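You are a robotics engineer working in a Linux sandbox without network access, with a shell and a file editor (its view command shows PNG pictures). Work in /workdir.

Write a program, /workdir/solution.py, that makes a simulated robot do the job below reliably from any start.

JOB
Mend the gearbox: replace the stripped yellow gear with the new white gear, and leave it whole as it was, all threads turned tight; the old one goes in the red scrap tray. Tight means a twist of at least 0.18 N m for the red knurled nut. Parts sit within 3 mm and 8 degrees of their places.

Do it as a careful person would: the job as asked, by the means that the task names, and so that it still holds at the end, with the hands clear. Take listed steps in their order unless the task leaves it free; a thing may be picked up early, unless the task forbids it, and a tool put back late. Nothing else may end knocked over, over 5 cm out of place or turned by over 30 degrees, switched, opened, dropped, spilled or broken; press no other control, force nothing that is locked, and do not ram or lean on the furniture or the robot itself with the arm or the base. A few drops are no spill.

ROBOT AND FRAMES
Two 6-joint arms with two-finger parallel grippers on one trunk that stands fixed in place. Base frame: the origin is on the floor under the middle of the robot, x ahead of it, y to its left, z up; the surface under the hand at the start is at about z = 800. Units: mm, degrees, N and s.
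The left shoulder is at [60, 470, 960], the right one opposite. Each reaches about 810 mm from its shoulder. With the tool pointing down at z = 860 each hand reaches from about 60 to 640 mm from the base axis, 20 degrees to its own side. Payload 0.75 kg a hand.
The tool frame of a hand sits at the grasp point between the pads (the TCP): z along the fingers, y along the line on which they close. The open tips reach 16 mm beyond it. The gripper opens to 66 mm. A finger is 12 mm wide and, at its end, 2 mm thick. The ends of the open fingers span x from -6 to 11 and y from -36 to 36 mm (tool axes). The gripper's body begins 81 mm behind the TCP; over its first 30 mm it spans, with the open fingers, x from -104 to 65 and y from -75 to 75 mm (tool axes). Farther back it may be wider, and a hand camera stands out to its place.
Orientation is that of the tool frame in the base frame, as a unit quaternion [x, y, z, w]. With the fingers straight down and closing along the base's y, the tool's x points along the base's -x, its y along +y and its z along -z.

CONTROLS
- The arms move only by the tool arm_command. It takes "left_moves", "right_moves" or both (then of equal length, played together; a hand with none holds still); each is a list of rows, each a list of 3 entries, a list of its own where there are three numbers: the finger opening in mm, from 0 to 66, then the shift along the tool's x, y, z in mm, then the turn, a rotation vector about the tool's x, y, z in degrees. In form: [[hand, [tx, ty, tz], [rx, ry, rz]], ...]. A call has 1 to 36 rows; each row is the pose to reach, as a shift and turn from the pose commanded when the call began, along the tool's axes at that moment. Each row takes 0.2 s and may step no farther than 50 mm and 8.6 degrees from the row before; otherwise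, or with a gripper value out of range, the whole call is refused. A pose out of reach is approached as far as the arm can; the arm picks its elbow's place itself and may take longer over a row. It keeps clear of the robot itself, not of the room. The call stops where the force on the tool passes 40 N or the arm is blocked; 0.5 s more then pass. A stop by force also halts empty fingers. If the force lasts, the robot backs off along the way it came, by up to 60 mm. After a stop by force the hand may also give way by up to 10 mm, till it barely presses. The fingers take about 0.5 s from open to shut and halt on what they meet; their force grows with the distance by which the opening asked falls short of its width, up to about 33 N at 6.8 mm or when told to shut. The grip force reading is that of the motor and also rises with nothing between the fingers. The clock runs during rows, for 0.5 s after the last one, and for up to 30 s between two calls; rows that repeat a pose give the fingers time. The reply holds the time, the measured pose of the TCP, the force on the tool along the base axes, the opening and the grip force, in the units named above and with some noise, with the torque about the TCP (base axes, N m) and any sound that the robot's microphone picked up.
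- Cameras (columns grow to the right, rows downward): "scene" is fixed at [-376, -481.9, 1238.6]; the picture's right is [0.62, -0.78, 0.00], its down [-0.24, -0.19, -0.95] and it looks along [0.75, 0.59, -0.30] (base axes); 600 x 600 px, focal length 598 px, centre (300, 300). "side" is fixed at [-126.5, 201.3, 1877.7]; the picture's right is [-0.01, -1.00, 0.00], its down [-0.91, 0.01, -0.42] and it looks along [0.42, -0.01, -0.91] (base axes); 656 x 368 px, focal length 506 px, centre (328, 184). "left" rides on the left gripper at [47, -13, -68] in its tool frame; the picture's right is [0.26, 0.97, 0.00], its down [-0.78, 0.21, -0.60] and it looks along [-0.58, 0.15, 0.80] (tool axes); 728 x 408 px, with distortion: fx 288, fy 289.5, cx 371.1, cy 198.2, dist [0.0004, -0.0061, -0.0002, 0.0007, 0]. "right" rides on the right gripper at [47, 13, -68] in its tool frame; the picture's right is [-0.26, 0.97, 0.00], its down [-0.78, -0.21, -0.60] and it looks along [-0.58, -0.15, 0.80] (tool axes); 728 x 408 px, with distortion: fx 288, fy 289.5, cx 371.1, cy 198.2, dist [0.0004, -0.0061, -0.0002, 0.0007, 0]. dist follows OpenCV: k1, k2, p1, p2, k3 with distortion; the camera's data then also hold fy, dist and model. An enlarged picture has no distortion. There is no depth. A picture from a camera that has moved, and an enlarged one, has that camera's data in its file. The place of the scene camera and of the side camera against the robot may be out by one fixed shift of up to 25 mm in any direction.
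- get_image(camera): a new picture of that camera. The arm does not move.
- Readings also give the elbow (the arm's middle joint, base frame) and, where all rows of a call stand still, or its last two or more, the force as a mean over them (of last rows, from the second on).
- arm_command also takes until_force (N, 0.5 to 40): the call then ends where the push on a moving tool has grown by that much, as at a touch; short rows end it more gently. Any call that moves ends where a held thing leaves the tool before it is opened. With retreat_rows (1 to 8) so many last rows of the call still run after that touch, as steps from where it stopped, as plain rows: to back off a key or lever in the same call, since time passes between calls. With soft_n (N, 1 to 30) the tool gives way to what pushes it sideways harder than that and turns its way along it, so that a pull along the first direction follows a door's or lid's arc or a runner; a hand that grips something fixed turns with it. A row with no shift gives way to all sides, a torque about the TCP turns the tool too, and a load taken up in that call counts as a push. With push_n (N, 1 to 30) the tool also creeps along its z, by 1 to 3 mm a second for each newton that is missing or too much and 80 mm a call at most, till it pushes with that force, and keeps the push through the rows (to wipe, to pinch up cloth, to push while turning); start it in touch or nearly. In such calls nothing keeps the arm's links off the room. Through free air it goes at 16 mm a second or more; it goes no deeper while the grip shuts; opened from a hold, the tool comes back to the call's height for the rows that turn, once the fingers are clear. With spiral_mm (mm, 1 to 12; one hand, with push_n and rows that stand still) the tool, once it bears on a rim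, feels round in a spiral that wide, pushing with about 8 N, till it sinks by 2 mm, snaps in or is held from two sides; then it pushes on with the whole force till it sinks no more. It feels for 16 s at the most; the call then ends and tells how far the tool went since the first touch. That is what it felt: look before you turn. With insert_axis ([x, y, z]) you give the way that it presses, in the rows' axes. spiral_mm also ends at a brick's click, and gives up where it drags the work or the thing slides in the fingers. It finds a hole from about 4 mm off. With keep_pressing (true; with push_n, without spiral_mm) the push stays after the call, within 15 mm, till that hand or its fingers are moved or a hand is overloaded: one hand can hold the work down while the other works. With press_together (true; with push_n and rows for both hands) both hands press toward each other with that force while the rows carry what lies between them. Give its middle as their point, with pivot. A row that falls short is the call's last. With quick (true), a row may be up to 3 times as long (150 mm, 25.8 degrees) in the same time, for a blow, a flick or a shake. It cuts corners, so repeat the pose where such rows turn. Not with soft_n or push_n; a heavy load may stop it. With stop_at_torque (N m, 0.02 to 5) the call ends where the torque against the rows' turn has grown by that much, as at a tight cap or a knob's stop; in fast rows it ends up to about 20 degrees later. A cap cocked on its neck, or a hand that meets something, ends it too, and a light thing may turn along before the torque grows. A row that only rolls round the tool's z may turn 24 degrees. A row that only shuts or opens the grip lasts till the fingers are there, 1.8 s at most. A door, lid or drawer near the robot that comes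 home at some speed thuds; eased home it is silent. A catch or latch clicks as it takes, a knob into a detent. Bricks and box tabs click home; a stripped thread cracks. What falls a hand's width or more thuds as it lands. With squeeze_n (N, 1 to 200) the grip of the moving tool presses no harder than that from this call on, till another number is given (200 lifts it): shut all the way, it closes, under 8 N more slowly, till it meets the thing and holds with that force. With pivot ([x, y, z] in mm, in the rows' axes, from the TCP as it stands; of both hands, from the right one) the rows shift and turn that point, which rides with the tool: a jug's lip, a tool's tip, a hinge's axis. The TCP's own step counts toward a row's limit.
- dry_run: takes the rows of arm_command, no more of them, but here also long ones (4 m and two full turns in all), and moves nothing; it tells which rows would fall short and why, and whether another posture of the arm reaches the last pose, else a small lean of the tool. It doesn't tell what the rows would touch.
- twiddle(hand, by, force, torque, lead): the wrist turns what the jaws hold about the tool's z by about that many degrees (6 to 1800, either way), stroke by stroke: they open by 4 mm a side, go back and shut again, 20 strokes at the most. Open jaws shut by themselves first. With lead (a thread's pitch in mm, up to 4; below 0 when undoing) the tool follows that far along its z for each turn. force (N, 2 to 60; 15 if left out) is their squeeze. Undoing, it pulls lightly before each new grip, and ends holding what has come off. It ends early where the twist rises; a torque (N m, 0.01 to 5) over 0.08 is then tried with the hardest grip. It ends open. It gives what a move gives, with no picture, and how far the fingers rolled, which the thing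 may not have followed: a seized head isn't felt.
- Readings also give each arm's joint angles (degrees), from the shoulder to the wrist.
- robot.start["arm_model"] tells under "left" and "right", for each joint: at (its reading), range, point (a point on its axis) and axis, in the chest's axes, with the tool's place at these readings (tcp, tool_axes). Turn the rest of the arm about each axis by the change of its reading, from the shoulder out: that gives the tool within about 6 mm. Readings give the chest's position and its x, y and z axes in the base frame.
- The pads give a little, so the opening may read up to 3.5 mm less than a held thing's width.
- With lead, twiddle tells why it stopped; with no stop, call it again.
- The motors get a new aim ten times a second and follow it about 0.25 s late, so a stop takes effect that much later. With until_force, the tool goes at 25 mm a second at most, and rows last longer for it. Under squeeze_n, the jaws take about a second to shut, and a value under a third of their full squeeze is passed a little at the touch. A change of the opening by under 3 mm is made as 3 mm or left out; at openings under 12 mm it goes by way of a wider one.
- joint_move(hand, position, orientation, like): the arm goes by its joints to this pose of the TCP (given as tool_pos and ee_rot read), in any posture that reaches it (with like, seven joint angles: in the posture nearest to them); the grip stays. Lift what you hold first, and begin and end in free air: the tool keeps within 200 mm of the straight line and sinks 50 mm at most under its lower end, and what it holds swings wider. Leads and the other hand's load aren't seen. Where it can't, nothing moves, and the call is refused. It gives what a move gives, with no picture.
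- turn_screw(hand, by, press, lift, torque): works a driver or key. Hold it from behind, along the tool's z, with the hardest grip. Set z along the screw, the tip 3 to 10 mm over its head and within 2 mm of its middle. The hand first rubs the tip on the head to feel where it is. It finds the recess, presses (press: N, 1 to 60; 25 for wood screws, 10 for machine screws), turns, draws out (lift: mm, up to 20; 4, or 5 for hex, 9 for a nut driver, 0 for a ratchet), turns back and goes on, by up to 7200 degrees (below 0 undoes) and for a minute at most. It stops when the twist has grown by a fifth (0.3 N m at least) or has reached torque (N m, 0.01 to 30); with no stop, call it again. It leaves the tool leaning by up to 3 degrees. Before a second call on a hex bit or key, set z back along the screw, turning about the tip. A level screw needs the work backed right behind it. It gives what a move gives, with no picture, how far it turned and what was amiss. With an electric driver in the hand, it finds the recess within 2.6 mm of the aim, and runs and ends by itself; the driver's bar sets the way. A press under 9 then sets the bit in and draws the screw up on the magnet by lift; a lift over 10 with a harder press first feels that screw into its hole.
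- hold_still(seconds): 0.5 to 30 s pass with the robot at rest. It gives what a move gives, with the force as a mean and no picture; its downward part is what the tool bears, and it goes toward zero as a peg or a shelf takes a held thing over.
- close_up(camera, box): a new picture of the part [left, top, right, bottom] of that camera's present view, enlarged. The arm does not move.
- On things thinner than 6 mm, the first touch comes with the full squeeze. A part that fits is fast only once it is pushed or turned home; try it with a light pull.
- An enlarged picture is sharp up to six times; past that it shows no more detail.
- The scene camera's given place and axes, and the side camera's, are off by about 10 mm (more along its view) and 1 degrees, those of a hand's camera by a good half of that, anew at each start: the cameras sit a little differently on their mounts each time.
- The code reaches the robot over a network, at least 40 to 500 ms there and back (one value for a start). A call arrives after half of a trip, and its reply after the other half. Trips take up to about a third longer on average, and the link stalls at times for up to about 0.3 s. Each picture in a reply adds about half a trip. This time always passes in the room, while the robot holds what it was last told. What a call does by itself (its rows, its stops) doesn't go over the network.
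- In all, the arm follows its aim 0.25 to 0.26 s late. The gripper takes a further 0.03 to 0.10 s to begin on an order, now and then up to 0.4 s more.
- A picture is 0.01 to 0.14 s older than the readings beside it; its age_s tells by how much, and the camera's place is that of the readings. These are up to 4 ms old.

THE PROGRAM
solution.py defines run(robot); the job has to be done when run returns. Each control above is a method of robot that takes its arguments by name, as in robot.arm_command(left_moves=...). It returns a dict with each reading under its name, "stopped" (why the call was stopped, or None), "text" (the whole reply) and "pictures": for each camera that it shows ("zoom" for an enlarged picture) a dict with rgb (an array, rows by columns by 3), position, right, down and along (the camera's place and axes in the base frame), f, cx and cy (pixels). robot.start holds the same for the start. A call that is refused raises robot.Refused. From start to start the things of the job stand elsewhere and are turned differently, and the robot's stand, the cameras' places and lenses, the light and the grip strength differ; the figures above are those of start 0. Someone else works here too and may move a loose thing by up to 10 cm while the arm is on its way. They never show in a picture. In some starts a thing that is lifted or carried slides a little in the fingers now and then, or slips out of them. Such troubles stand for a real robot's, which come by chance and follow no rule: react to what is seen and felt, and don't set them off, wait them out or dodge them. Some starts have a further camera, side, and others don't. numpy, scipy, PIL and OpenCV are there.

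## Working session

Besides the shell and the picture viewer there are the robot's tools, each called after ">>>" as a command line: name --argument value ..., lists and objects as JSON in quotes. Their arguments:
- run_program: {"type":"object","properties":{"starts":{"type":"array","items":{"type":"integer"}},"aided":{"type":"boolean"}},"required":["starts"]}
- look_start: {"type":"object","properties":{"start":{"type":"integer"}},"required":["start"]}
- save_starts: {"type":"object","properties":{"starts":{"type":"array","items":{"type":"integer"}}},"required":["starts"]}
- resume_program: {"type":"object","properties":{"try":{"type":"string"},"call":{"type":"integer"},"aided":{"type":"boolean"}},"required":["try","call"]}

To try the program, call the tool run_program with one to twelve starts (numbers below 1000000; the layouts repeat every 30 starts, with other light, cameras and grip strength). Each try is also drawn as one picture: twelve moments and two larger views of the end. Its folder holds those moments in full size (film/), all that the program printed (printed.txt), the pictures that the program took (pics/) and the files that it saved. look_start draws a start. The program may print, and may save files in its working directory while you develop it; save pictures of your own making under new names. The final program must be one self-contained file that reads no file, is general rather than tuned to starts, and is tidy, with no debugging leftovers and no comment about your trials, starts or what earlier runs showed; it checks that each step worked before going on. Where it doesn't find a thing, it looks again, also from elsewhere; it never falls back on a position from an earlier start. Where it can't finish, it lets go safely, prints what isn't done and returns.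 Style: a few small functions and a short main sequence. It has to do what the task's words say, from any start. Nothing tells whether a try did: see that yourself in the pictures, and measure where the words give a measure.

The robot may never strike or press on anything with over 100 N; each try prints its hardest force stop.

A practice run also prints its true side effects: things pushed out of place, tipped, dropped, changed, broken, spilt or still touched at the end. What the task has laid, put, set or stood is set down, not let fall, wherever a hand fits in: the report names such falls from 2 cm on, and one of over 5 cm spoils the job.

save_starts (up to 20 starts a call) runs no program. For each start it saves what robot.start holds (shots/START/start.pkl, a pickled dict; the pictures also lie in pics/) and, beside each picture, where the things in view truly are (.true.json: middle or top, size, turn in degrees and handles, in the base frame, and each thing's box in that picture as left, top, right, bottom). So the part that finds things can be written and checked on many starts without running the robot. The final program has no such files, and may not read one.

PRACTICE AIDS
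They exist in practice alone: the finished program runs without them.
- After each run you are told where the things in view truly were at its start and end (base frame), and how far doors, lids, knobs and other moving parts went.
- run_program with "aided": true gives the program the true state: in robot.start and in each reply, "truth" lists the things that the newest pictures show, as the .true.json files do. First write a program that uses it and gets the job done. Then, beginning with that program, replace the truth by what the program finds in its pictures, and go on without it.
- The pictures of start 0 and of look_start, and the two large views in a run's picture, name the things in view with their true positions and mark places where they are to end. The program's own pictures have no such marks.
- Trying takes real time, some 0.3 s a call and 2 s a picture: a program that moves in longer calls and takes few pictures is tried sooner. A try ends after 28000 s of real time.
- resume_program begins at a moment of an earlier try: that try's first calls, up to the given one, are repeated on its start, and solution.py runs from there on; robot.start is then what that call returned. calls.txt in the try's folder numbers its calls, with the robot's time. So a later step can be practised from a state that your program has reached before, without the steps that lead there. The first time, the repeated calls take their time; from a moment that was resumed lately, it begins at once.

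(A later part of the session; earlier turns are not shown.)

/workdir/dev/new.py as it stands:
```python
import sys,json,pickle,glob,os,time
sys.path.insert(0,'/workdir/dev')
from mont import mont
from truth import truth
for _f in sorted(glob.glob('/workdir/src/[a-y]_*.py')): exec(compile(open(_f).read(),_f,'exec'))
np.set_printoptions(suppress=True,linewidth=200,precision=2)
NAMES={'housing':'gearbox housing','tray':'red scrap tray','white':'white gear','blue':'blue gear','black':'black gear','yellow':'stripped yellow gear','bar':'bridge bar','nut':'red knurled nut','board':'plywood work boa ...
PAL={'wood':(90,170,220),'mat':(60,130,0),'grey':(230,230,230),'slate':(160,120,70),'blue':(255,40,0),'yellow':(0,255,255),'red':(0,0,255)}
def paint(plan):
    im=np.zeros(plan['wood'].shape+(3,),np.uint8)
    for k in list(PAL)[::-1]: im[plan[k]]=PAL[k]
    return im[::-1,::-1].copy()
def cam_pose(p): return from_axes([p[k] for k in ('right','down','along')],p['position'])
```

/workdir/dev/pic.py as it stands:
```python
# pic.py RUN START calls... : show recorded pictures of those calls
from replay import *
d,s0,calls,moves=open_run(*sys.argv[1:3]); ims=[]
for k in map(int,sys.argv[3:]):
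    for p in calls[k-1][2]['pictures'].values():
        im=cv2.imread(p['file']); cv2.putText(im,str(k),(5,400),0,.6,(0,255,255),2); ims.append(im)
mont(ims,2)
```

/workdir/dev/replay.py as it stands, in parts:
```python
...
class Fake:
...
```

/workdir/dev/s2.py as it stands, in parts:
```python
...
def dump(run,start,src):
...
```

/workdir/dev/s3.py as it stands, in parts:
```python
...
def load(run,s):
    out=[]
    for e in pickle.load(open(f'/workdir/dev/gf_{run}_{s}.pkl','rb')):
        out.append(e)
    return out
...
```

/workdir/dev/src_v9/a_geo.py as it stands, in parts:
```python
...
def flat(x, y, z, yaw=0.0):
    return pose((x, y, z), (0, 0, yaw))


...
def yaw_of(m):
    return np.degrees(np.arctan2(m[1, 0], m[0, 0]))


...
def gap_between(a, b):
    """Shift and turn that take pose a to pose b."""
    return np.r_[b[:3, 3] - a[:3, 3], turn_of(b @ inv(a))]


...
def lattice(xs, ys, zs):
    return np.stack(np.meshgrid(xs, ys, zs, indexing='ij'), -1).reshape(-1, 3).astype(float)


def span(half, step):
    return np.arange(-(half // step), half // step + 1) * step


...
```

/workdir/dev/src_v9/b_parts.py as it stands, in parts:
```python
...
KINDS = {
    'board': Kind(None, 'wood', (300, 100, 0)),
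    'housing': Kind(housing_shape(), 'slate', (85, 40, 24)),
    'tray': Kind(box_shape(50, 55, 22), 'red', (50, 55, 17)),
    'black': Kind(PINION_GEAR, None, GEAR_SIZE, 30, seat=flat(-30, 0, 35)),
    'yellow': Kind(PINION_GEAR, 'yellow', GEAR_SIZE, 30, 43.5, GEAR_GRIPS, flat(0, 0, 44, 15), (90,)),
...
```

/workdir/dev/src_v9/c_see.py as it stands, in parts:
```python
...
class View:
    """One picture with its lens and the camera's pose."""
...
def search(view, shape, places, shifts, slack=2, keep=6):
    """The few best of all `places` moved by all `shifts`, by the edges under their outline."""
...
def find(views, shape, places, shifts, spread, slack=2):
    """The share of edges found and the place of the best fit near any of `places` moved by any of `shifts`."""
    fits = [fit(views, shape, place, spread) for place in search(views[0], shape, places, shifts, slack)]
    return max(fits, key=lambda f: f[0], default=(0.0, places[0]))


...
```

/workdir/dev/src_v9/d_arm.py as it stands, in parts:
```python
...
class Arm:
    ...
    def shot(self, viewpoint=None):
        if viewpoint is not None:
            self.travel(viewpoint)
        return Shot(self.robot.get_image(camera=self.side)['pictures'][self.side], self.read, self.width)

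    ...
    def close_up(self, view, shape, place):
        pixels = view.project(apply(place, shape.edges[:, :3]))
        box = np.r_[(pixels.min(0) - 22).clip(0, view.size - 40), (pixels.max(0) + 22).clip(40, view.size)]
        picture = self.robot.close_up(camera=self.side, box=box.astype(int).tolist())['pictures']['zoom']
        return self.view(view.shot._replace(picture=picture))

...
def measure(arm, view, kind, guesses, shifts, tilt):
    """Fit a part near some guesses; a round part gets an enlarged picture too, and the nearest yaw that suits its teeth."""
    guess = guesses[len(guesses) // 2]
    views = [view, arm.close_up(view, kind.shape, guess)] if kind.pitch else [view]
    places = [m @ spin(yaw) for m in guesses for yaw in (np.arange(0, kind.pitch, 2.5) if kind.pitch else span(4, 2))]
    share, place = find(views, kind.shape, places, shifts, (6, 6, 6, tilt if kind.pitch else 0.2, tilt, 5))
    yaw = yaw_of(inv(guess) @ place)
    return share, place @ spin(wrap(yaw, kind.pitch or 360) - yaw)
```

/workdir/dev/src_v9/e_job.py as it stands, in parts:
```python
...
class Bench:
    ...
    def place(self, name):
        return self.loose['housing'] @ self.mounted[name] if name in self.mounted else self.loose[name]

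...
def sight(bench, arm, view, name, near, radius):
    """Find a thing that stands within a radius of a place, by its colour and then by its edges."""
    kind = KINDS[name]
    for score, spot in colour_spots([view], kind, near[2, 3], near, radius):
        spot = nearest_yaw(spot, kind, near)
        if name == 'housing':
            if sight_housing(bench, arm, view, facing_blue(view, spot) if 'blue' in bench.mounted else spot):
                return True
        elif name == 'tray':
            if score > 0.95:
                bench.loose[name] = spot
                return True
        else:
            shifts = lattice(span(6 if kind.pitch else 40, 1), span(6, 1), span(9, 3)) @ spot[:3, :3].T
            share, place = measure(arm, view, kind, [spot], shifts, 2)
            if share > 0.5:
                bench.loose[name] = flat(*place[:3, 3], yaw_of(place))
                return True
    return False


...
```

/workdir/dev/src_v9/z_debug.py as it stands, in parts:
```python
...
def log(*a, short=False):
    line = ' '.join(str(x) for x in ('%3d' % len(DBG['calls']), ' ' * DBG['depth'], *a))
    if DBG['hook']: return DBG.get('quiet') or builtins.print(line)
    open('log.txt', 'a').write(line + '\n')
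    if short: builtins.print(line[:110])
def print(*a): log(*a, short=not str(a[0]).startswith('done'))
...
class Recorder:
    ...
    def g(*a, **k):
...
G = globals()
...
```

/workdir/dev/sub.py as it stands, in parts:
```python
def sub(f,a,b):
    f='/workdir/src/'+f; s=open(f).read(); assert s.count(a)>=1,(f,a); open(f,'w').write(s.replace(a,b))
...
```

```bash
cd /workdir; sed -n '/take blue/,$p' runs/027_start92/log.txt | cut -c1-170 | head -90; grep -n "survey\|candidates" runs/027_start92/log.txt | head -8 | cut -c1-220
```

```text
126  take blue right tool (362.1 -123.8 878.5 y-82.3 t0.0) 
129   find -> box 0.82 (358.6 -97.6 808.1 y-82.3 t0.4) d[ 0.1 -0.5 -0.9]
129   level -> right lean [-1.8  1.3 -6.6] rise -2.2
130   find -> blue 0.84 (362.1 -127.0 861.3 y-67.5 t0.1) d[ 0.3  0.1 -0.7]
130   check_mounted -> blue -0.7  
132   reach_round -> part (361.8 -127.1 862.0 y-67.3 t0.0) tool (362.3 -124.0 878.4 y-82.5 t0.2) 
134   move err [-0.4 -1.3 -2.4 -0.2  0.2 -0.1] F[-3.  -4.4 -2.5] M0.02 w43.3 slack 118
134  take -> F[-3.  -4.4 -2.5] M0.02 w43.3
134  set_down blue ground (263.3 39.8 809.0 y92.0 t0.0)
138   find -> blue 0.87 (264.2 40.2 918.9 y-22.8 t0.2) d[-1.3  1.5 -1.5]
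138   held blue (1.2 -0.2 18.0 y-10.5 t0.2) change [-2.  -0.2  1.5 -0.1 -0.3  4.7]
140   move err [ 0.4  1.1  4.6  0.1 -0.1  0. ] F[2.3 6.3 6.5] M-0.05 w42.1 slack 53
141   release -> (264.1 41.7 809.5 y-28.0 t0.5)
143   spots blue 1.22[264  40   0]
144   find -> blue 0.90 (264.0 40.4 809.8 y-28.0 t0.4) d[-0.   0.4  0.9]
144  done: put the blue gear aside
147  spots red 1.19[ 362 -336   92]
147  look_at -> tray True (362.0 -336.0 809.0 y92.0 t0.0) 
147  take yellow right tool (357.4 -94.4 869.5 y-82.3 t0.0) 
150   find -> box 0.83 (358.1 -95.3 809.2 y-82.5 t0.5) d[0.3 2.1 0.2]
150   level -> right lean [-1.9  1.8 -6.6] rise -2.4
151   find -> white 0.71 (358.1 -96.2 852.5 y-67.5 t0.2) d[ 0.4  0.1 -0.5]
151   check_mounted -> yellow -0.5  
153   reach_round -> part (357.7 -96.3 853.0 y-67.5 t0.0) tool (358.2 -93.0 868.9 y-82.4 t0.3) 
155   move err [-0.4 -1.4 -2.8 -0.5  0.2  0.2] F[-0.7 -0.5 -1.4] M0.02 w43.3 slack 101
155  take -> F[-0.7 -0.5 -1.4] M0.02 w43.3
155  set_down yellow tray (362.0 -336.0 813.0 y92.0 t0.0)
159   find -> white 0.78 (362.9 -334.2 924.1 y-118.1 t0.6) d[ 0.5  0.2 -0.5]
159   held yellow (2.6 -0.2 16.4 y-14.7 t0.2) change [-0.5 -0.2  0.5  0.5  0.2  0.2]
161   move err [-0.4 -0.1  2.   0.1 -0.1 -0.1] F[-2.7 -1.2  0.6] M0.01 w43.3 slack 268
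162   release -> (361.6 -335.5 811.4 y-117.9 t0.2)
164   spots yellow 0.94[ 364 -340    0]
165   find -> white 0.79 (364.3 -339.1 811.0 y-117.6 t0.8) d[ 0.3  0.9 -2.4]
165  done: scrap the yellow gear
165  take white right tool (311.1 127.1 823.8 y45.0 t20.0) 
170   spots grey 1.28[308 130   0] 0.35[266  34   0]
171   find -> white 0.46 (309.4 130.4 814.4 y27.5 t0.5) d[1.4 0.4 5.4]
172   find -> white 0.56 (268.1 33.6 807.1 y12.1 t2.5) d[ 2.1 -0.4 -1.9]
172   MISSING None [('take', 1016), ('reach_round', 1008)]
172  take white right tool (266.8 36.2 823.6 y-62.9 t0.0) 
174   spots grey 0.88[302 134   0] 0.47[140  16   0] 0.35[264  42   0]
175   find -> white 0.23 (304.9 135.7 799.8 y27.9 t0.5) d[ 2.9  1.7 -7.3]
176   find -> white 0.05 (144.3 23.3 815.5 y34.6 t0.2) d[4.3 7.3 8.4]
177   find -> white 0.61 (264.9 39.3 809.7 y22.3 t0.5) d[ 0.9 -2.7  2.6]
179   spots grey 0.35[264  42   0]
180   find -> white 0.71 (264.1 40.2 809.8 y52.0 t0.5) d[ 0.1 -1.8  0.1]
183   reach_round -> part (264.1 40.2 809.8 y22.0 t0.0) tool (262.6 43.4 826.4 y-52.9 t0.2) 
185   move err [ 0.7  0.4 -3.3 -0.1  0.2  0.1] F[4.6 8.3 0.1] M0.01 w43.3 slack 48
185  take -> F[4.6 8.3 0.1] M0.01 w43.3
185  slip_on white
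189   find -> white 0.66 (355.9 -94.8 920.7 y11.7 t0.3) d[ 0.1  1.  -1.4]
189   held white (2.8 -0.2 18.2 y-64.0 t0.6) change [-1.  -0.2  1.5  0.3  0.3 10.9]
189   find -> box 0.85 (359.0 -95.2 808.2 y-82.3 t0.3) d[ 1.3  1.2 -0.8]
189   level -> right lean [-2.   2.1 -6.6] rise -1.6
192   feel_past off [-0.5 -0.5  7.2 -0.1  0.2 -0.2]
193    touch [-0.4  0.1 -2.   0.1  0.   0.2] F[-2.5 -3.  -1.2] M0.01 w42.9
193   feel_past -> True
193   feel_past off [-0.4  0.1  9.   0.1  0.   0.2]
194    touch [-0.   0.8  4.5  0.4 -0.4  0. ] F[-3.5 -3.3  9.6] M0.02 w42.9
195    touch [ 0.   0.8  4.6  0.8 -0.5  0.2] F[-0.5 -1.   8.9] M-0.04 w42.9
196    touch [ 0.   0.8  4.6  0.8 -0.5  0.2] F[-0.9 -0.8  8.4] M-0.04 w42.9
197    touch [ 0.   0.7  4.6  0.7 -0.4  0. ] F[-3.9 -4.4  3.5] M-0.04 w42.9
198    touch [ 0.   0.8  4.6  0.9 -0.5  0. ] F[-1.5  0.1  6.3] M-0.03 w42.9
199    touch [ 0.2  0.9  4.6  1.  -0.7  0.4] F[-0.7 -0.5  7.9] M0.03 w42.9
200    touch [-0.5  0.  -1.9  0.3 -0.3  0. ] F[2.2 3.9 0.7] M0.02 w42.9
200   feel_past -> True
200   feel_past off [-0.5  0.   8.1  0.3 -0.3  0. ]
201    touch [-0.3  0.  -3.4  0.2 -0.2  0.2] F[-1.  -0.8 -0.7] M0.01 w42.9
201   feel_past -> True
201   feel_past off [-0.3  0.   6.6  0.2 -0.2  0.2]
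202    touch [-0.5  0.2 -5.6  0.1  0.2  0.2] F[-1.4 -2.1 -2.9] M-0.03 w42.9
202   feel_past -> True
203   move err [ 0.2  0.   3.   0.2 -0.2  0.2] F[0.3 1.5 1.2] M-0.02 w42.9 slack 118
204   release -> (358.8 -95.7 853.0 y-7.1 t0.3)
207   find -> box 0.81 (358.8 -97.5 809.8 y-82.4 t0.5) d[ 0.1 -1.6  0.8]
207   level -> right lean [-1.6  1.9 -6.6] rise -2.4
208   find -> white 0.69 (358.6 -96.5 852.5 y-56.7 t0.2) d[ 0.3  0.  -0.5]
208   check_mounted -> white -0.5  
208  done: fit the white gear
208  take blue right tool (261.8 42.5 826.3 y-43.0 t0.0) 
210   spots blue
210   MISSING blue [('take', 1016), ('reach_round', 1006)]
210  hunt blue
215   candidates -> blue 0.30[316 136   0]
218   spots blue
218   look_at -> blue False (264.0 40.4 809.8 y-28.0 t0.0) 
221   candidates -> blue 0.76[ 386 -128    0]
224   spots blue 0.60[ 374 -110    0]
225   find -> blue 0.19 (371.9 -103.4 815.1 y-29.0 t0.2) d[-2.1  6.6  6.1]
225   look_at -> blue False (264.0 40.4 809.8 y-28.0 t0.0) 
3:  9  candidates -> housing 0.50[380 -92  98] 0.43[376 -86 103]
14: 23  candidates -> housing 0.68[338 -82 103] 0.51[ 368 -100   91] 0.43[364 -90  98] 0.43[342 -76 103] 0.30[ 336 -142   11]
24: 28  candidates -> tray 1.24[ 358 -340   92] 1.15[ 370 -358    0] 0.72[ 354 -330   92]
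25: 28  candidates -> white 1.30[316 132   0] 1.30[316 138   0] 1.30[304 138   0] 1.07[300 120   0] 0.84[ 424 -126    0]
26: 28  survey -> board (328.3 -104.0 809.0 y92.0 t0.0) ends [-590.  390.] housing (357.2 -96.7 809.0 y-82.1 t0.0) tray (358.0 -340.0 809.0 y92.0 t0.0) white (316.0 132.0 809.0 y0.0 t0.0)
175:215   candidates -> blue 0.30[316 136   0]
178:221   candidates -> blue 0.76[ 386 -128    0]
182:228   candidates -> blue 0.30[316 130   0]
```

```bash
cd /workdir; export OMP_NUM_THREADS=1; python3 dev/replay.py 27 92 171 175 177 | tail -1
```

```text
diverged at 177
```

View /workdir/view/a.png

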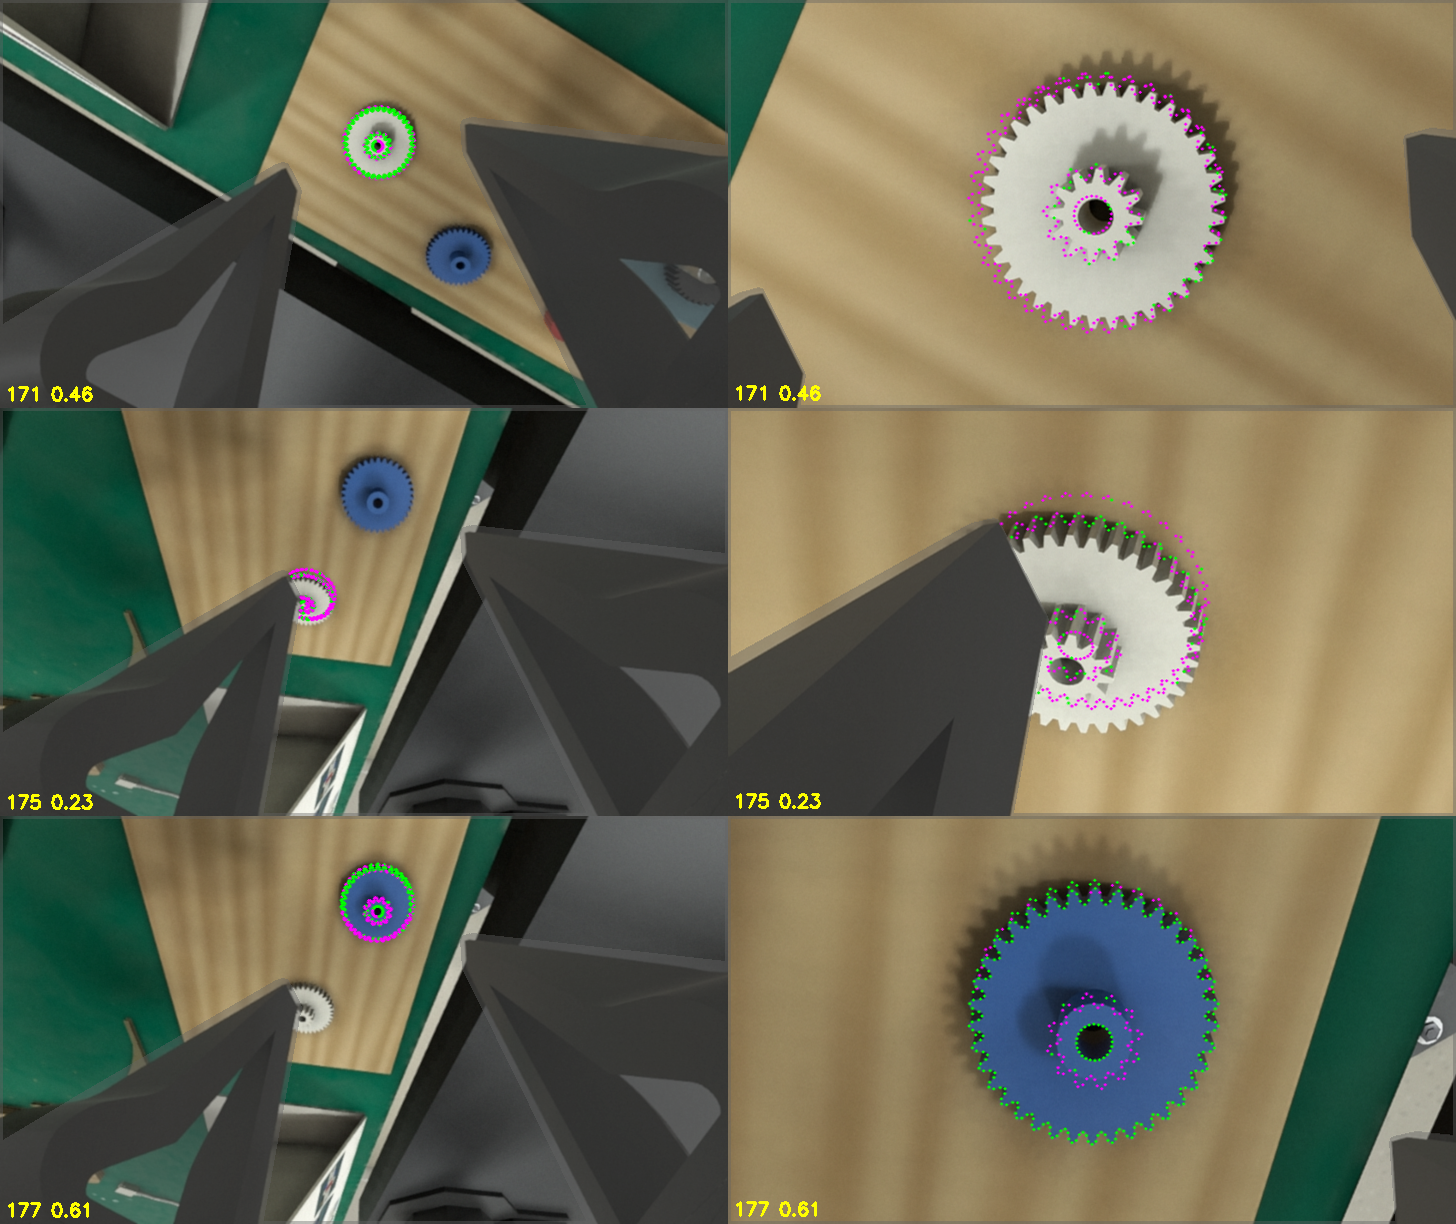

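```bash
cd /workdir; for s in 111 99 107; do echo == $s; grep -B4 -A8 "MISSING \(blue\|nut\|housing\)" runs/027_start$s/log.txt | cut -c1-150; done; cat > dev/s7.py <<'E'
import glob,re,collections,numpy as np
S=collections.defaultdict(list)
for f in glob.glob('/workdir/runs/02[4-9]_start*/log.txt')+glob.glob('/workdir/runs/03*_start*/log.txt'):
    L=open(f).read().split('\n')
    for a,b in zip(L,L[1:]):
        m=re.search(r'spots (\w+) ([\d.]+)',a); n=re.search(r'find -> (\w+) ([\d.]+)',b)
        if m and n: S[m[1],n[1]].append((float(m[2]),float(n[2])))
for k,v in S.items():
    v=np.array(v); g=v[v[:,1]>.6]
    print(k,len(v),'share pct',np.percentile(v[:,1],[1,3,10,50]).round(2),'score of good',np.percentile(g[:,0],[0,1,3,10,50]).round(2) if len(g) else '')
E
python3 dev/s7.py
```

```text
== 111
194  take blue right tool (292.1 -447.6 815.1 y-104.8 t0.0) 
196   spots blue 1.26[ 292 -452    0]
197   find -> blue 0.87 (291.3 -451.4 798.8 y-79.9 t0.1) d[-0.7  0.6  0.2]
199   spots blue
199   MISSING blue [('take', 1016), ('reach_round', 1006)]
199  hunt blue
202   candidates -> blue 0.49[ 234 -490    0]
205   spots blue 1.20[ 234 -490    0]
206   find -> blue 0.86 (234.9 -490.1 798.4 y-89.6 t0.2) d[  0.9  -0.1 -10.6]
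206   look_at -> blue True (234.9 -490.1 798.4 y-89.6 t0.0) 
206  hunt -> (234.9 -490.1 798.4 y-89.6 t0.0)
206  take blue right tool (240.9 -486.6 813.2 y-149.6 t20.0) 
209   spots blue 1.28[ 236 -494    0]
== 99
285   spots red 0.77[ 362 -236    0] 0.60[ 370 -194    0] 0.56[ 404 -236    0]
286   find -> nut 0.32 (363.9 -236.6 794.1 y126.9 t0.3) d[ 1.9 -0.6 -8.6]
287   find -> nut 0.22 (378.7 -195.8 796.4 y129.1 t0.5) d[ 8.7 -1.8 -6.3]
288   find -> nut 0.21 (397.6 -233.7 806.5 y126.6 t0.4) d[-6.4  2.3  3.7]
288   MISSING nut [('take', 1016), ('reach_round', 1006)]
288  hunt nut
291   candidates -> nut 1.29[ 392 -332    0] 0.80[ 360 -234    0] 0.72[ 448 -182    0]
294   spots red 1.21[ 396 -334    0]
295   find -> nut 0.83 (397.8 -334.3 802.4 y136.9 t1.0) d[ 1.8 -0.3 -6.6]
295   look_at -> nut True (397.8 -334.3 802.4 y121.9 t0.0) 
295  hunt -> (397.8 -334.3 802.4 y121.9 t0.0)
295  take nut right tool (397.8 -334.3 823.9 y-88.1 t0.0) 
298   spots red 1.21[ 398 -334    0] 0.59[ 444 -232    0] 0.59[ 362 -232    0]
== 107
211   find -> white 0.87 (364.3 -11.0 919.3 y-139.1 t0.2) d[-0.  -1.1  0.4]
211   held white (6.2 -0.0 16.8 y74.9 t0.3) change [ 1.1 -0.  -0.4 -0.1  0.2  0.2]
211   find -> box 0.27 (379.7 -20.2 811.2 y-100.3 t0.1) d[ 14.9 -11.6   2.2]
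211   spots slate
211   MISSING housing [('slip_on', 1085), ('check_housing', 972)]
211  hunt housing
215   find -> white 0.90 (234.3 -98.4 1063.0 y119.2 t29.6) d[-0.   0.1  0.1]
215   held white (6.2 -0.0 16.7 y74.9 t0.4) change [-0.   0.  -0.1 -0.1 -0.2 -0. ]
215   candidates -> housing 0.87[348 -32  84]
219   find -> white 0.92 (245.9 -111.2 1046.9 y120.1 t29.4) d[ 0. -0. -0.]
219   held white (6.2 -0.0 16.7 y74.9 t0.3) change [ 0. -0.  0.  0.  0.  0.]
219   spots slate 0.90[350 -30  82]
219   find -> box 0.67 (350.0 -31.7 805.9 y-95.4 t0.8) d[-0.  -1.7 -3.1]
('slate', 'box') 191 share pct [0.69 0.74 0.82 0.9 ] score of good [0.37 0.37 0.38 0.45 0.56]
('red', 'nut') 197 share pct [0.14 0.16 0.22 0.9 ] score of good [1.12 1.2  1.2  1.24 1.27]
('grey', 'bar') 148 share pct [0.67 0.69 0.88 0.98] score of good [0.75 0.78 0.8  0.84 0.93]
('blue', 'blue') 180 share pct [0.14 0.15 0.17 0.89] score of good [0.3  0.3  1.05 1.18 1.22]
('yellow', 'white') 66 share pct [0.2  0.2  0.26 0.78] score of good [0.57 0.62 0.8  0.93 0.95]
('grey', 'white') 128 share pct [0.16 0.17 0.23 0.91] score of good [0.35 0.39 0.82 1.21 1.27]
```

```bash
cd /workdir; export OMP_NUM_THREADS=1; sed -i 's/v=np.array(v); g=/v=np.array(v); print("  strong", np.sort(v[v[:,0]>.9,1])[:8]); g=/' dev/s7.py; python3 dev/s7.py; sed -n '/^2[0-6][0-9]/p' runs/027_start107/log.txt | cut -c1-150 | grep -v touch | head -60;  python3 dev/pic.py 27 107 210 214 218 222
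```

```text
  strong []
('slate', 'box') 191 share pct [0.69 0.74 0.82 0.9 ] score of good [0.37 0.37 0.38 0.45 0.56]
  strong [0.53 0.6  0.63 0.66 0.7  0.72 0.75 0.76]
('red', 'nut') 197 share pct [0.14 0.16 0.22 0.9 ] score of good [1.12 1.2  1.2  1.24 1.27]
  strong [0.76 0.79 0.81 0.85 0.87 0.87 0.88 0.89]
('grey', 'bar') 148 share pct [0.67 0.69 0.88 0.98] score of good [0.75 0.78 0.8  0.84 0.93]
  strong [0.57 0.59 0.62 0.69 0.74 0.74 0.74 0.75]
('blue', 'blue') 180 share pct [0.14 0.15 0.17 0.89] score of good [0.3  0.3  1.05 1.18 1.22]
  strong [0.19 0.2  0.2  0.2  0.21 0.23 0.26 0.26]
('yellow', 'white') 66 share pct [0.2  0.2  0.26 0.78] score of good [0.57 0.62 0.8  0.93 0.95]
  strong [0.21 0.22 0.23 0.24 0.28 0.29 0.29 0.29]
('grey', 'white') 128 share pct [0.16 0.17 0.23 0.91] score of good [0.35 0.39 0.82 1.21 1.27]
204   reach_round -> part (312.8 162.2 808.6 y-11.4 t0.0) tool (308.7 158.9 825.5 y63.4 t0.4) 
206   move err [-0.3 -0.6 -0.2 -0.2  0.1 -0.2] F[ 2.3 -1.4 -0.7] M0.01 w43.4 slack 202
206  take -> F[ 2.3 -1.4 -0.7] M0.01 w43.4
206  slip_on white
211   find -> white 0.87 (364.3 -11.0 919.3 y-139.1 t0.2) d[-0.  -1.1  0.4]
211   held white (6.2 -0.0 16.8 y74.9 t0.3) change [ 1.1 -0.  -0.4 -0.1  0.2  0.2]
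211   find -> box 0.27 (379.7 -20.2 811.2 y-100.3 t0.1) d[ 14.9 -11.6   2.2]
211   spots slate
211   MISSING housing [('slip_on', 1085), ('check_housing', 972)]
211  hunt housing
215   find -> white 0.90 (234.3 -98.4 1063.0 y119.2 t29.6) d[-0.   0.1  0.1]
215   held white (6.2 -0.0 16.7 y74.9 t0.4) change [-0.   0.  -0.1 -0.1 -0.2 -0. ]
215   candidates -> housing 0.87[348 -32  84]
219   find -> white 0.92 (245.9 -111.2 1046.9 y120.1 t29.4) d[ 0. -0. -0.]
219   held white (6.2 -0.0 16.7 y74.9 t0.3) change [ 0. -0.  0.  0.  0.  0.]
219   spots slate 0.90[350 -30  82]
219   find -> box 0.67 (350.0 -31.7 805.9 y-95.4 t0.8) d[-0.  -1.7 -3.1]
219   level -> left lean [ 0.9  3.3 -7.1] rise 1.0
219   look_at -> housing True (353.5 -31.1 809.0 y-95.4 t0.0) 
219  hunt -> (353.5 -31.1 809.0 y-95.4 t0.0)
219  slip_on white
223   find -> white 0.86 (355.1 -31.2 923.7 y-140.5 t0.6) d[ 0.   0.  -0.1]
223   held white (6.2 -0.0 16.9 y74.9 t0.2) change [-0.  -0.   0.1  0.1  0.2  0. ]
223   find -> box 0.91 (362.9 -23.5 811.5 y-94.2 t1.0) d[9.5 7.6 2.5]
223   level -> left lean [ 0.5  2.4 -7.1] rise -1.5
223   MISSING None [('slip_on', 1085), ('check_housing', 974)]
223  slip_on white
226   find -> white 0.86 (363.2 -25.4 927.1 y-169.3 t0.4) d[-0.  0. -0.]
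226   held white (6.2 -0.0 16.9 y74.9 t0.3) change [-0.  0.  0. -0.  0. -0.]
226   find -> box 0.92 (363.4 -25.3 808.5 y-94.4 t0.2) d[ 0.2  0.4 -0.5]
226   level -> left lean [ 0.4  2.2 -7.1] rise -1.0
228   feel_past off [-0.1  0.2  6.6  0.1  0.1 -0.1]
229   feel_past -> True
229   feel_past off [ 0.2 -0.2 10.3  0.   0.2 -0.1]
231   feel_past -> True
231   feel_past off [-0.5  0.8  6.7 -0.  -0.1  0.1]
232   feel_past -> True
232   feel_past off [-0.2  0.7  4.3  0.1 -0.   0.1]
233   feel_past -> True
234   move err [ 0.1 -0.2  1.7 -0.3 -0.1  0.1] F[ 0.4 -1.9  1.7] M0.01 w43.4 slack 24
235   release -> (363.8 -26.5 851.7 y-169.3 t0.6)
238   find -> box 0.81 (363.1 -26.1 809.2 y-94.3 t0.1) d[-0.3 -0.3  0.2]
238   level -> left lean [ 0.5  2.2 -7.1] rise -1.2
239   find -> white 0.85 (363.2 -26.3 852.4 y-79.3 t0.2) d[ 0.  -0.3 -0.6]
239   check_mounted -> white -0.6  
239  done: fit the white gear
239  take blue right tool (273.4 -141.9 824.8 y-107.5 t0.0) 
244   spots blue 1.24[ 274 -146    0]
245   find -> blue 0.86 (274.0 -145.2 808.2 y-23.1 t0.2) d[ 0.   0.8 -0.1]
247   spots blue 0.67[ 346 -152    0]
248   find -> blue 0.89 (347.6 -149.2 807.7 y-25.3 t0.6) d[ 1.6  2.8 -0.4]
248   MISSING None [('take', 1016), ('reach_round', 1008)]
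248  take blue right tool (348.2 -147.4 824.5 y-110.3 t5.0) 
251   spots blue 1.24[ 348 -154    0]
252   find -> blue 0.87 (348.8 -154.3 808.4 y-26.2 t0.2) d[ 0.8 -0.3  0.6]
254   spots blue 1.25[ 348 -154    0]
255   find -> blue 0.84 (347.0 -153.8 808.5 y-35.6 t0.4) d[-1.   0.2  0.1]
258   reach_round -> part (347.0 -153.8 808.5 y-35.6 t0.0) tool (348.7 -151.4 825.6 y-110.5 t4.9) 
260   move err [ 0.2  0.5 -1.7 -0.1  0.2 -0.1] F[ 1.2  3.3 -1.4] M-0.05 w43.4 slack 183
260  take -> F[ 1.2  3.3 -1.4] M-0.05 w43.4
```

View /workdir/view/a.png

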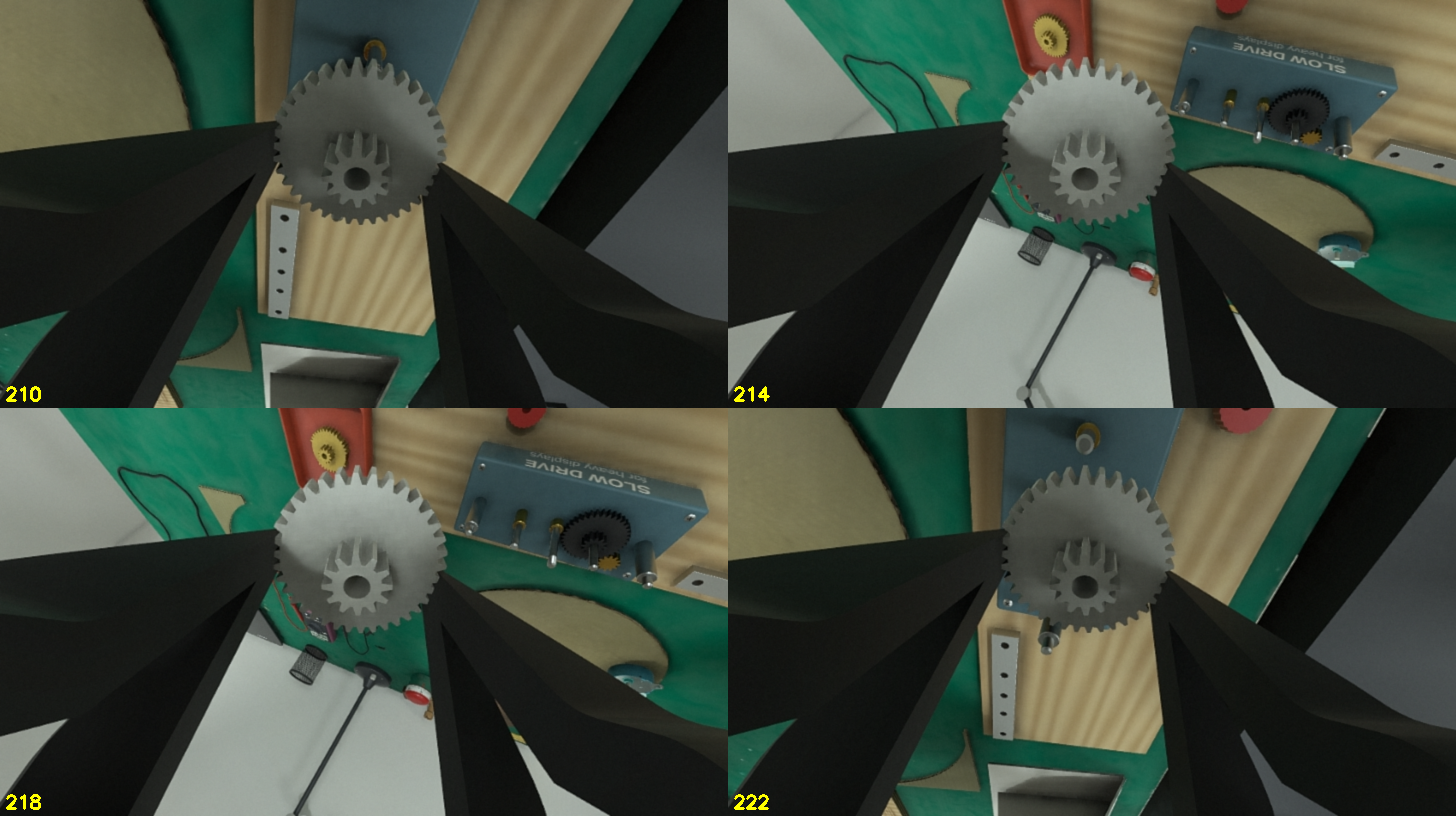

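```bash
cd /workdir; export OMP_NUM_THREADS=1; grep -c "" /dev/null; for f in runs/02[457]_start*/log.txt; do grep -H "find -> \(white\|blue\|nut\|bar\) 0\.[0-5]" $f; done | cut -c6-140; cat dev/s2.py | head -30
```

```text
0
024_start0/log.txt:232   find -> blue 0.55 (387.7 -97.1 861.2 y-86.0 t0.5) d[ 1.  -0.1 -0.8]
024_start28/log.txt:150   find -> white 0.56 (316.6 14.9 852.2 y-27.3 t0.3) d[ 0.3  0.5 -0.8]
024_start4/log.txt:310   find -> nut 0.49 (463.3 -140.0 895.9 y-87.7 t0.3) d[-0.4  0.2  5.9]
025_start31/log.txt:219   find -> blue 0.57 (350.3 193.0 808.2 y90.0 t0.1) d[-1.7  1.   0.4]
025_start33/log.txt:151   find -> white 0.55 (390.4 42.1 852.6 y-17.8 t0.1) d[ 0.  -0.2 -0.4]
025_start37/log.txt:164   find -> white 0.55 (330.2 1.7 852.5 y-56.1 t0.2) d[ 0.4 -0.3 -0.5]
025_start52/log.txt:147   find -> white 0.52 (343.5 -84.4 851.7 y-63.2 t0.3) d[ 0.7  1.  -1.3]
025_start54/log.txt:207   find -> white 0.13 (288.0 141.6 812.9 y31.5 t0.3) d[6.  1.6 0.6]
025_start54/log.txt:211   find -> white 0.55 (359.9 67.4 805.1 y28.0 t1.0) d[-0.1 -0.6 -1.8]
027_start100/log.txt:156   find -> white 0.58 (402.5 63.1 852.9 y-87.5 t0.0) d[-0.6 -0.2 -0.1]
027_start103/log.txt:206   find -> white 0.58 (275.4 160.4 809.4 y11.2 t0.1) d[-0.6  0.4 -0.1]
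027_start92/log.txt:171   find -> white 0.46 (309.4 130.4 814.4 y27.5 t0.5) d[1.4 0.4 5.4]
027_start92/log.txt:172   find -> white 0.56 (268.1 33.6 807.1 y12.1 t2.5) d[ 2.1 -0.4 -1.9]
027_start92/log.txt:175   find -> white 0.23 (304.9 135.7 799.8 y27.9 t0.5) d[ 2.9  1.7 -7.3]
027_start92/log.txt:176   find -> white 0.05 (144.3 23.3 815.5 y34.6 t0.2) d[4.3 7.3 8.4]
027_start92/log.txt:225   find -> blue 0.19 (371.9 -103.4 815.1 y-29.0 t0.2) d[-2.1  6.6  6.1]
027_start92/log.txt:238   find -> blue 0.15 (383.9 -118.2 800.9 y-20.1 t0.2) d[-0.1 -0.2 -8.1]
027_start92/log.txt:257   find -> blue 0.21 (382.5 -103.9 809.2 y-21.4 t0.5) d[-3.5  4.1  0.2]
027_start92/log.txt:264   find -> blue 0.19 (379.8 -104.2 808.6 y-29.1 t0.4) d[-4.2  5.8 -0.4]
027_start92/log.txt:273   find -> blue 0.17 (364.3 -96.8 819.8 y-23.0 t0.3) d[-5.7 -4.8 10.8]
027_start92/log.txt:280   find -> blue 0.18 (365.5 -91.6 818.2 y-25.1 t0.1) d[-4.5  2.4  9.2]
027_start92/log.txt:289   find -> blue 0.13 (369.0 -98.4 817.7 y-20.5 t0.4) d[1.  1.6 8.7]
027_start92/log.txt:296   find -> blue 0.17 (367.5 -94.5 817.8 y-21.1 t0.2) d[-2.5  1.5  8.8]
027_start92/log.txt:303   find -> blue 0.14 (364.5 -93.3 818.6 y-24.0 t0.3) d[-3.5  6.7  9.6]
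027_start92/log.txt:310   find -> blue 0.17 (367.0 -87.4 817.7 y-20.6 t0.2) d[-3.   4.6  8.7]
027_start92/log.txt:327   find -> blue 0.19 (377.4 -105.1 799.4 y-20.3 t0.3) d[ 3.4  4.9 -9.6]
027_start92/log.txt:337   find -> blue 0.20 (373.6 -104.6 815.4 y-15.8 t0.0) d[-4.4  5.4  6.4]
027_start92/log.txt:344   find -> blue 0.15 (387.2 -118.2 800.3 y-23.2 t0.4) d[ 3.2 -0.2 -8.7]
027_start92/log.txt:363   find -> blue 0.22 (381.7 -102.8 808.6 y-15.3 t0.3) d[-4.3  5.2 -0.4]
027_start92/log.txt:370   find -> blue 0.20 (379.4 -104.3 813.0 y-20.6 t0.2) d[-4.6  5.7  4. ]
027_start92/log.txt:379   find -> blue 0.18 (366.8 -92.5 799.2 y-22.7 t0.2) d[-5.2 -4.5 -9.8]
027_start92/log.txt:394   find -> blue 0.15 (364.5 -92.4 818.7 y-17.6 t0.2) d[-3.5  7.6  9.7]
027_start92/log.txt:414   find -> blue 0.18 (372.4 -106.4 808.4 y-14.8 t0.2) d[-1.6  3.6 -0.6]
027_start92/log.txt:427   find -> blue 0.17 (383.4 -119.2 804.1 y-15.4 t0.4) d[-0.6 -5.2 -4.9]
027_start92/log.txt:449   find -> blue 0.20 (379.9 -105.4 816.3 y-17.8 t0.2) d[-6.1  2.6  7.3]
027_start92/log.txt:456   find -> blue 0.22 (380.8 -107.0 804.9 y-17.6 t0.3) d[-3.2  3.  -4.1]
027_start92/log.txt:465   find -> blue 0.21 (366.3 -92.0 818.2 y-20.3 t0.2) d[-7.7 -2.   9.2]
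027_start92/log.txt:481   find -> blue 0.14 (364.5 -91.0 818.7 y-19.8 t0.1) d[-3.5  7.   9.7]
027_start92/log.txt:488   find -> blue 0.13 (364.8 -90.2 819.4 y-15.8 t0.3) d[-3.2  5.8 10.4]
027_start92/log.txt:495   find -> blue 0.15 (369.6 -101.9 818.8 y-15.8 t0.3) d[ 1.6 -1.9  9.8]
027_start92/log.txt:502   find -> blue 0.16 (365.4 -87.7 819.4 y-20.4 t0.4) d[-4.6  4.3 10.4]
027_start92/log.txt:523   find -> blue 0.21 (372.7 -104.6 815.7 y-15.4 t0.1) d[-5.3  3.4  6.7]
027_start92/log.txt:536   find -> blue 0.17 (383.9 -119.0 805.6 y-20.4 t0.2) d[-0.1 -3.  -3.4]
027_start92/log.txt:555   find -> blue 0.21 (378.9 -103.0 815.3 y-17.5 t0.4) d[-5.1  3.   6.3]
027_start92/log.txt:562   find -> blue 0.21 (378.7 -105.5 815.3 y-17.4 t0.4) d[-3.3  4.5  6.3]
027_start92/log.txt:571   find -> blue 0.19 (365.3 -92.0 820.6 y-22.8 t0.4) d[-6.7 -4.  11.6]
027_start92/log.txt:586   find -> blue 0.16 (369.4 -99.4 818.4 y-17.7 t0.3) d[1.4 0.6 9.4]
027_start92/log.txt:593   find -> blue 0.16 (368.1 -95.3 816.9 y-23.2 t0.3) d[-1.9  0.7  7.9]
027_start92/log.txt:600   find -> blue 0.16 (369.3 -102.8 818.1 y-16.3 t0.2) d[ 1.3 -0.8  9.1]
027_start92/log.txt:607   find -> blue 0.15 (367.0 -89.6 818.0 y-15.4 t0.3) d[-3.   4.4  9. ]
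027_start92/log.txt:614   find -> blue 0.18 (365.1 -94.7 817.4 y-14.6 t0.3) d[-4.9 -4.7  8.4]
027_start92/log.txt:621   find -> blue 0.15 (370.2 -95.8 817.8 y-17.5 t0.2) d[2.2 2.2 8.8]
027_start97/log.txt:226   find -> blue 0.59 (272.3 245.3 807.3 y119.0 t0.7) d[ 0.3 -0.7  0.6]
027_start99/log.txt:286   find -> nut 0.32 (363.9 -236.6 794.1 y126.9 t0.3) d[ 1.9 -0.6 -8.6]
027_start99/log.txt:287   find -> nut 0.22 (378.7 -195.8 796.4 y129.1 t0.5) d[ 8.7 -1.8 -6.3]
027_start99/log.txt:288   find -> nut 0.21 (397.6 -233.7 806.5 y126.6 t0.4) d[-6.4  2.3  3.7]
# dump gearbox fits made with a load in hand (and the held fit before), replaying with a given src
from replay import *
def dump(run,start,src):
    out=[]; G=dict()
    for f in sorted(glob.glob(src+'/*.py')): exec(compile(open(f).read(),f,'exec'),G)
    fake=Fake(run,start); G['DBG']['hook']=lambda *a:None; G['DBG']['quiet']=True
    f0=G['fit_gearbox']
    def fg(bench,arm,view,guess,half):
        r=f0(bench,arm,view,guess,half)
        out.append(dict(k=fake.k,pic={k:v for k,v in view.shot.picture.items() if k!='rgb'},at=view.at,clear=np.packbits(view.clear),mounted=dict(bench.mounted),guess=guess,half=half,r=r,load=arm.load,held=arm.held,tool=arm.tool,side=arm.side,levelled=arm.levelled,eye=arm.eye,width=view.shot.width))
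        return r
    G['fit_gearbox']=fg
    try: G['run'](fake)
    except EOFError as e: print(e)
    pickle.dump(out,open(f'/workdir/dev/gf_{int(run)}_{start}.pkl','wb')); print(start,len(out),flush=True)
if __name__=='__main__':
    for s in sys.argv[3:]: dump(sys.argv[1],s,'/workdir/dev/'+sys.argv[2])
```

```bash
cd /workdir; export OMP_NUM_THREADS=1; cat > dev/f1.py <<'E'
# compare part-fit variants while replaying: f1.py RUN SRC STARTS...
from replay import *
def go(run,start,src):
    out=[]; G=dict()
    for f in sorted(glob.glob(src+'/*.py')): exec(compile(open(f).read(),f,'exec'),G)
    fake=Fake(run,start); G['DBG']['hook']=lambda *a:None; G['DBG']['quiet']=True
    f0=G['find']
    def fg(views,shape,places,shifts,spread,slack=2):
        r=f0(views,shape,places,shifts,spread,slack)
        if len(views)==2:
            out.append(dict(k=fake.k,name=G['name_of'](shape),views=[({k:v for k,v in w.shot.picture.items() if k!='rgb'},w.at,np.packbits(w.clear),w.wood) for w in views],places=places,shifts=shifts,spread=spread,r=r))
        return r
    G['find']=fg
    try: G['run'](fake)
    except EOFError as e: print(e)
    pickle.dump(out,open(f'/workdir/dev/pf_{int(run)}_{start}.pkl','wb')); print(start,len(out),flush=True)
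for s in sys.argv[3:]: go(sys.argv[1],s,'/workdir/dev/'+sys.argv[2])
E
(python3 dev/f1.py 27 src_v9 92 97 103 > /tmp/a1.txt 2>&1 &  python3 dev/f1.py 27 src_v9 100 107 99 111 > /tmp/a2.txt 2>&1; wait); cat /tmp/a1.txt /tmp/a2.txt
```

```text
92 67
97 43
103 45
100 41
107 49
99 46
111 43
```

```bash
cd /workdir; export OMP_NUM_THREADS=1; cat > dev/f2.py <<'E'
from replay import *
def views_of(e):
    vs=[]
    for pic,at,clear,wood in e['views']:
        pic=dict(pic); pic['rgb']=cv2.imread(pic['file'])[...,::-1].copy()
        v=View(pic,at,wood); v.clear=np.unpackbits(clear)[:v.clear.size].reshape(v.clear.shape); vs.append(v)
    return vs
if __name__=='__main__':
  rows=[]
  for f in sys.argv[1:]:
    for e in pickle.load(open(f'/workdir/dev/pf_{f}.pkl','rb')):
        if f=='27_92' and e['k']>210: continue
        vs=views_of(e); sh=KINDS[e['name']].shape; o=[e['r'][0]]; d=[]
        for slack in (3,4):
            r=find(vs[::-1],sh,e['places'],e['shifts'],e['spread'],slack); o.append(r[0]); d.append(norm(gap_between(e['r'][1],r[1])[:3]))
        rows.append(o+d)
        if max(o)-min(o)>.08 or max(d)>1: print(f,e['k'],e['name'],np.array(o),np.array(d))
  print(np.mean(rows,0))
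E
(python3 dev/f2.py 27_92 27_97 27_103 > /tmp/a1.txt 2>&1 &  python3 dev/f2.py 27_100 27_107 27_99 27_111 > /tmp/a2.txt 2>&1; wait); cat /tmp/a1.txt /tmp/a2.txt
```

```text
27_92 171 white [0.46 0.61 0.61] [9.35 9.35]
27_92 175 white [0.23 0.69 0.7 ] [10.32 10.11]
27_92 176 white [0.05 0.04 0.04] [1.67 0.11]
[0.85 0.86 0.86 0.2  0.18]
27_99 286 nut [0.32 0.32 0.32] [1.31 1.31]
27_99 287 nut [0.22 0.28 0.28] [15.62 15.62]
27_99 288 nut [0.21 0.25 0.24] [3.49 4.35]
[0.88 0.88 0.88 0.12 0.12]
```

```bash
cd /workdir; export OMP_NUM_THREADS=1; cat > /tmp/e1.py <<'E'
import sys; sys.path.insert(0,'dev')
from sub import *
sub('d_arm.py','''    views = [view, arm.close_up(view, kind.shape, guess)] if kind.pitch else [view]
''','''    views = [arm.close_up(view, kind.shape, guess), view] if kind.pitch else [view]
''')
sub('d_arm.py','''tilt if kind.pitch else 0.2, tilt, 5))''','''tilt if kind.pitch else 0.2, tilt, 5), 2 * len(views))''')
sub('e_job.py','''        else:
            shifts = lattice(span(6 if''','''        elif score > 0.5:
            shifts = lattice(span(6 if''')
sub('e_job.py','''            if share > 0.5:
                bench.loose[name] = flat(*place[:3, 3], yaw_of(place))''','''            if share > 0.45:
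                bench.loose[name] = flat(*place[:3, 3], yaw_of(place))''')
E
python3 /tmp/e1.py; grep -n "2 \* len" src/*.py; grep -A14 "^2[89][0-9].*slip_on" runs/027_start117/log.txt | cut -c1-140 | head -50
```

```text
src/d_arm.py:246:    share, place = find(views, kind.shape, places, shifts, (6, 6, 6, tilt if kind.pitch else 0.2, tilt, 5), 2 * len(views))
292   MISSING None [('slip_on', 1094)]
292  take bar left tool (464.4 134.3 819.7 y87.0 t10.0) 
294   spots grey 0.81[464 134  88]
294   find -> bar 1.00 (464.0 137.1 805.5 y-92.0 t0.2) d[-0.   3.1  3.2]
296   spots grey 0.88[464 134  86]
296   find -> bar 0.92 (464.1 135.8 803.3 y-92.9 t1.1) d[ 0.1  1.8 -2.2]
301   reach_round -> part (464.1 135.8 803.3 y-92.9 t0.0) tool (464.0 133.7 822.2 y86.9 t10.1) 
303   move err [-0.4  1.2 -4.7  0.5  0.3 -0.2] F[ 0.7 -1.3 -1.7] M-0.00 w21.5 slack 87
304  take -> F[ 0.6 -1.  -1.7] M0.01 w21.5
304  slip_on bar
307   find -> bar 0.94 (361.5 -29.1 920.7 y6.3 t1.0) d[-1.1 -0.   1.5]
307   held bar (6.0 0.1 16.5 y179.9 t9.6) change [ 0.8  0.1 -1.7  0.  -0.7  0.1]
307   find -> box 0.86 (363.4 -27.2 809.0 y-83.5 t0.1) d[-0.1  0.5  0. ]
307   level -> left lean [-2.6 -0.1  1.8] rise -2.7
311   feel_past off [ 0.7 -1.   6.7 -0.2 -0.2 -0.2]
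```

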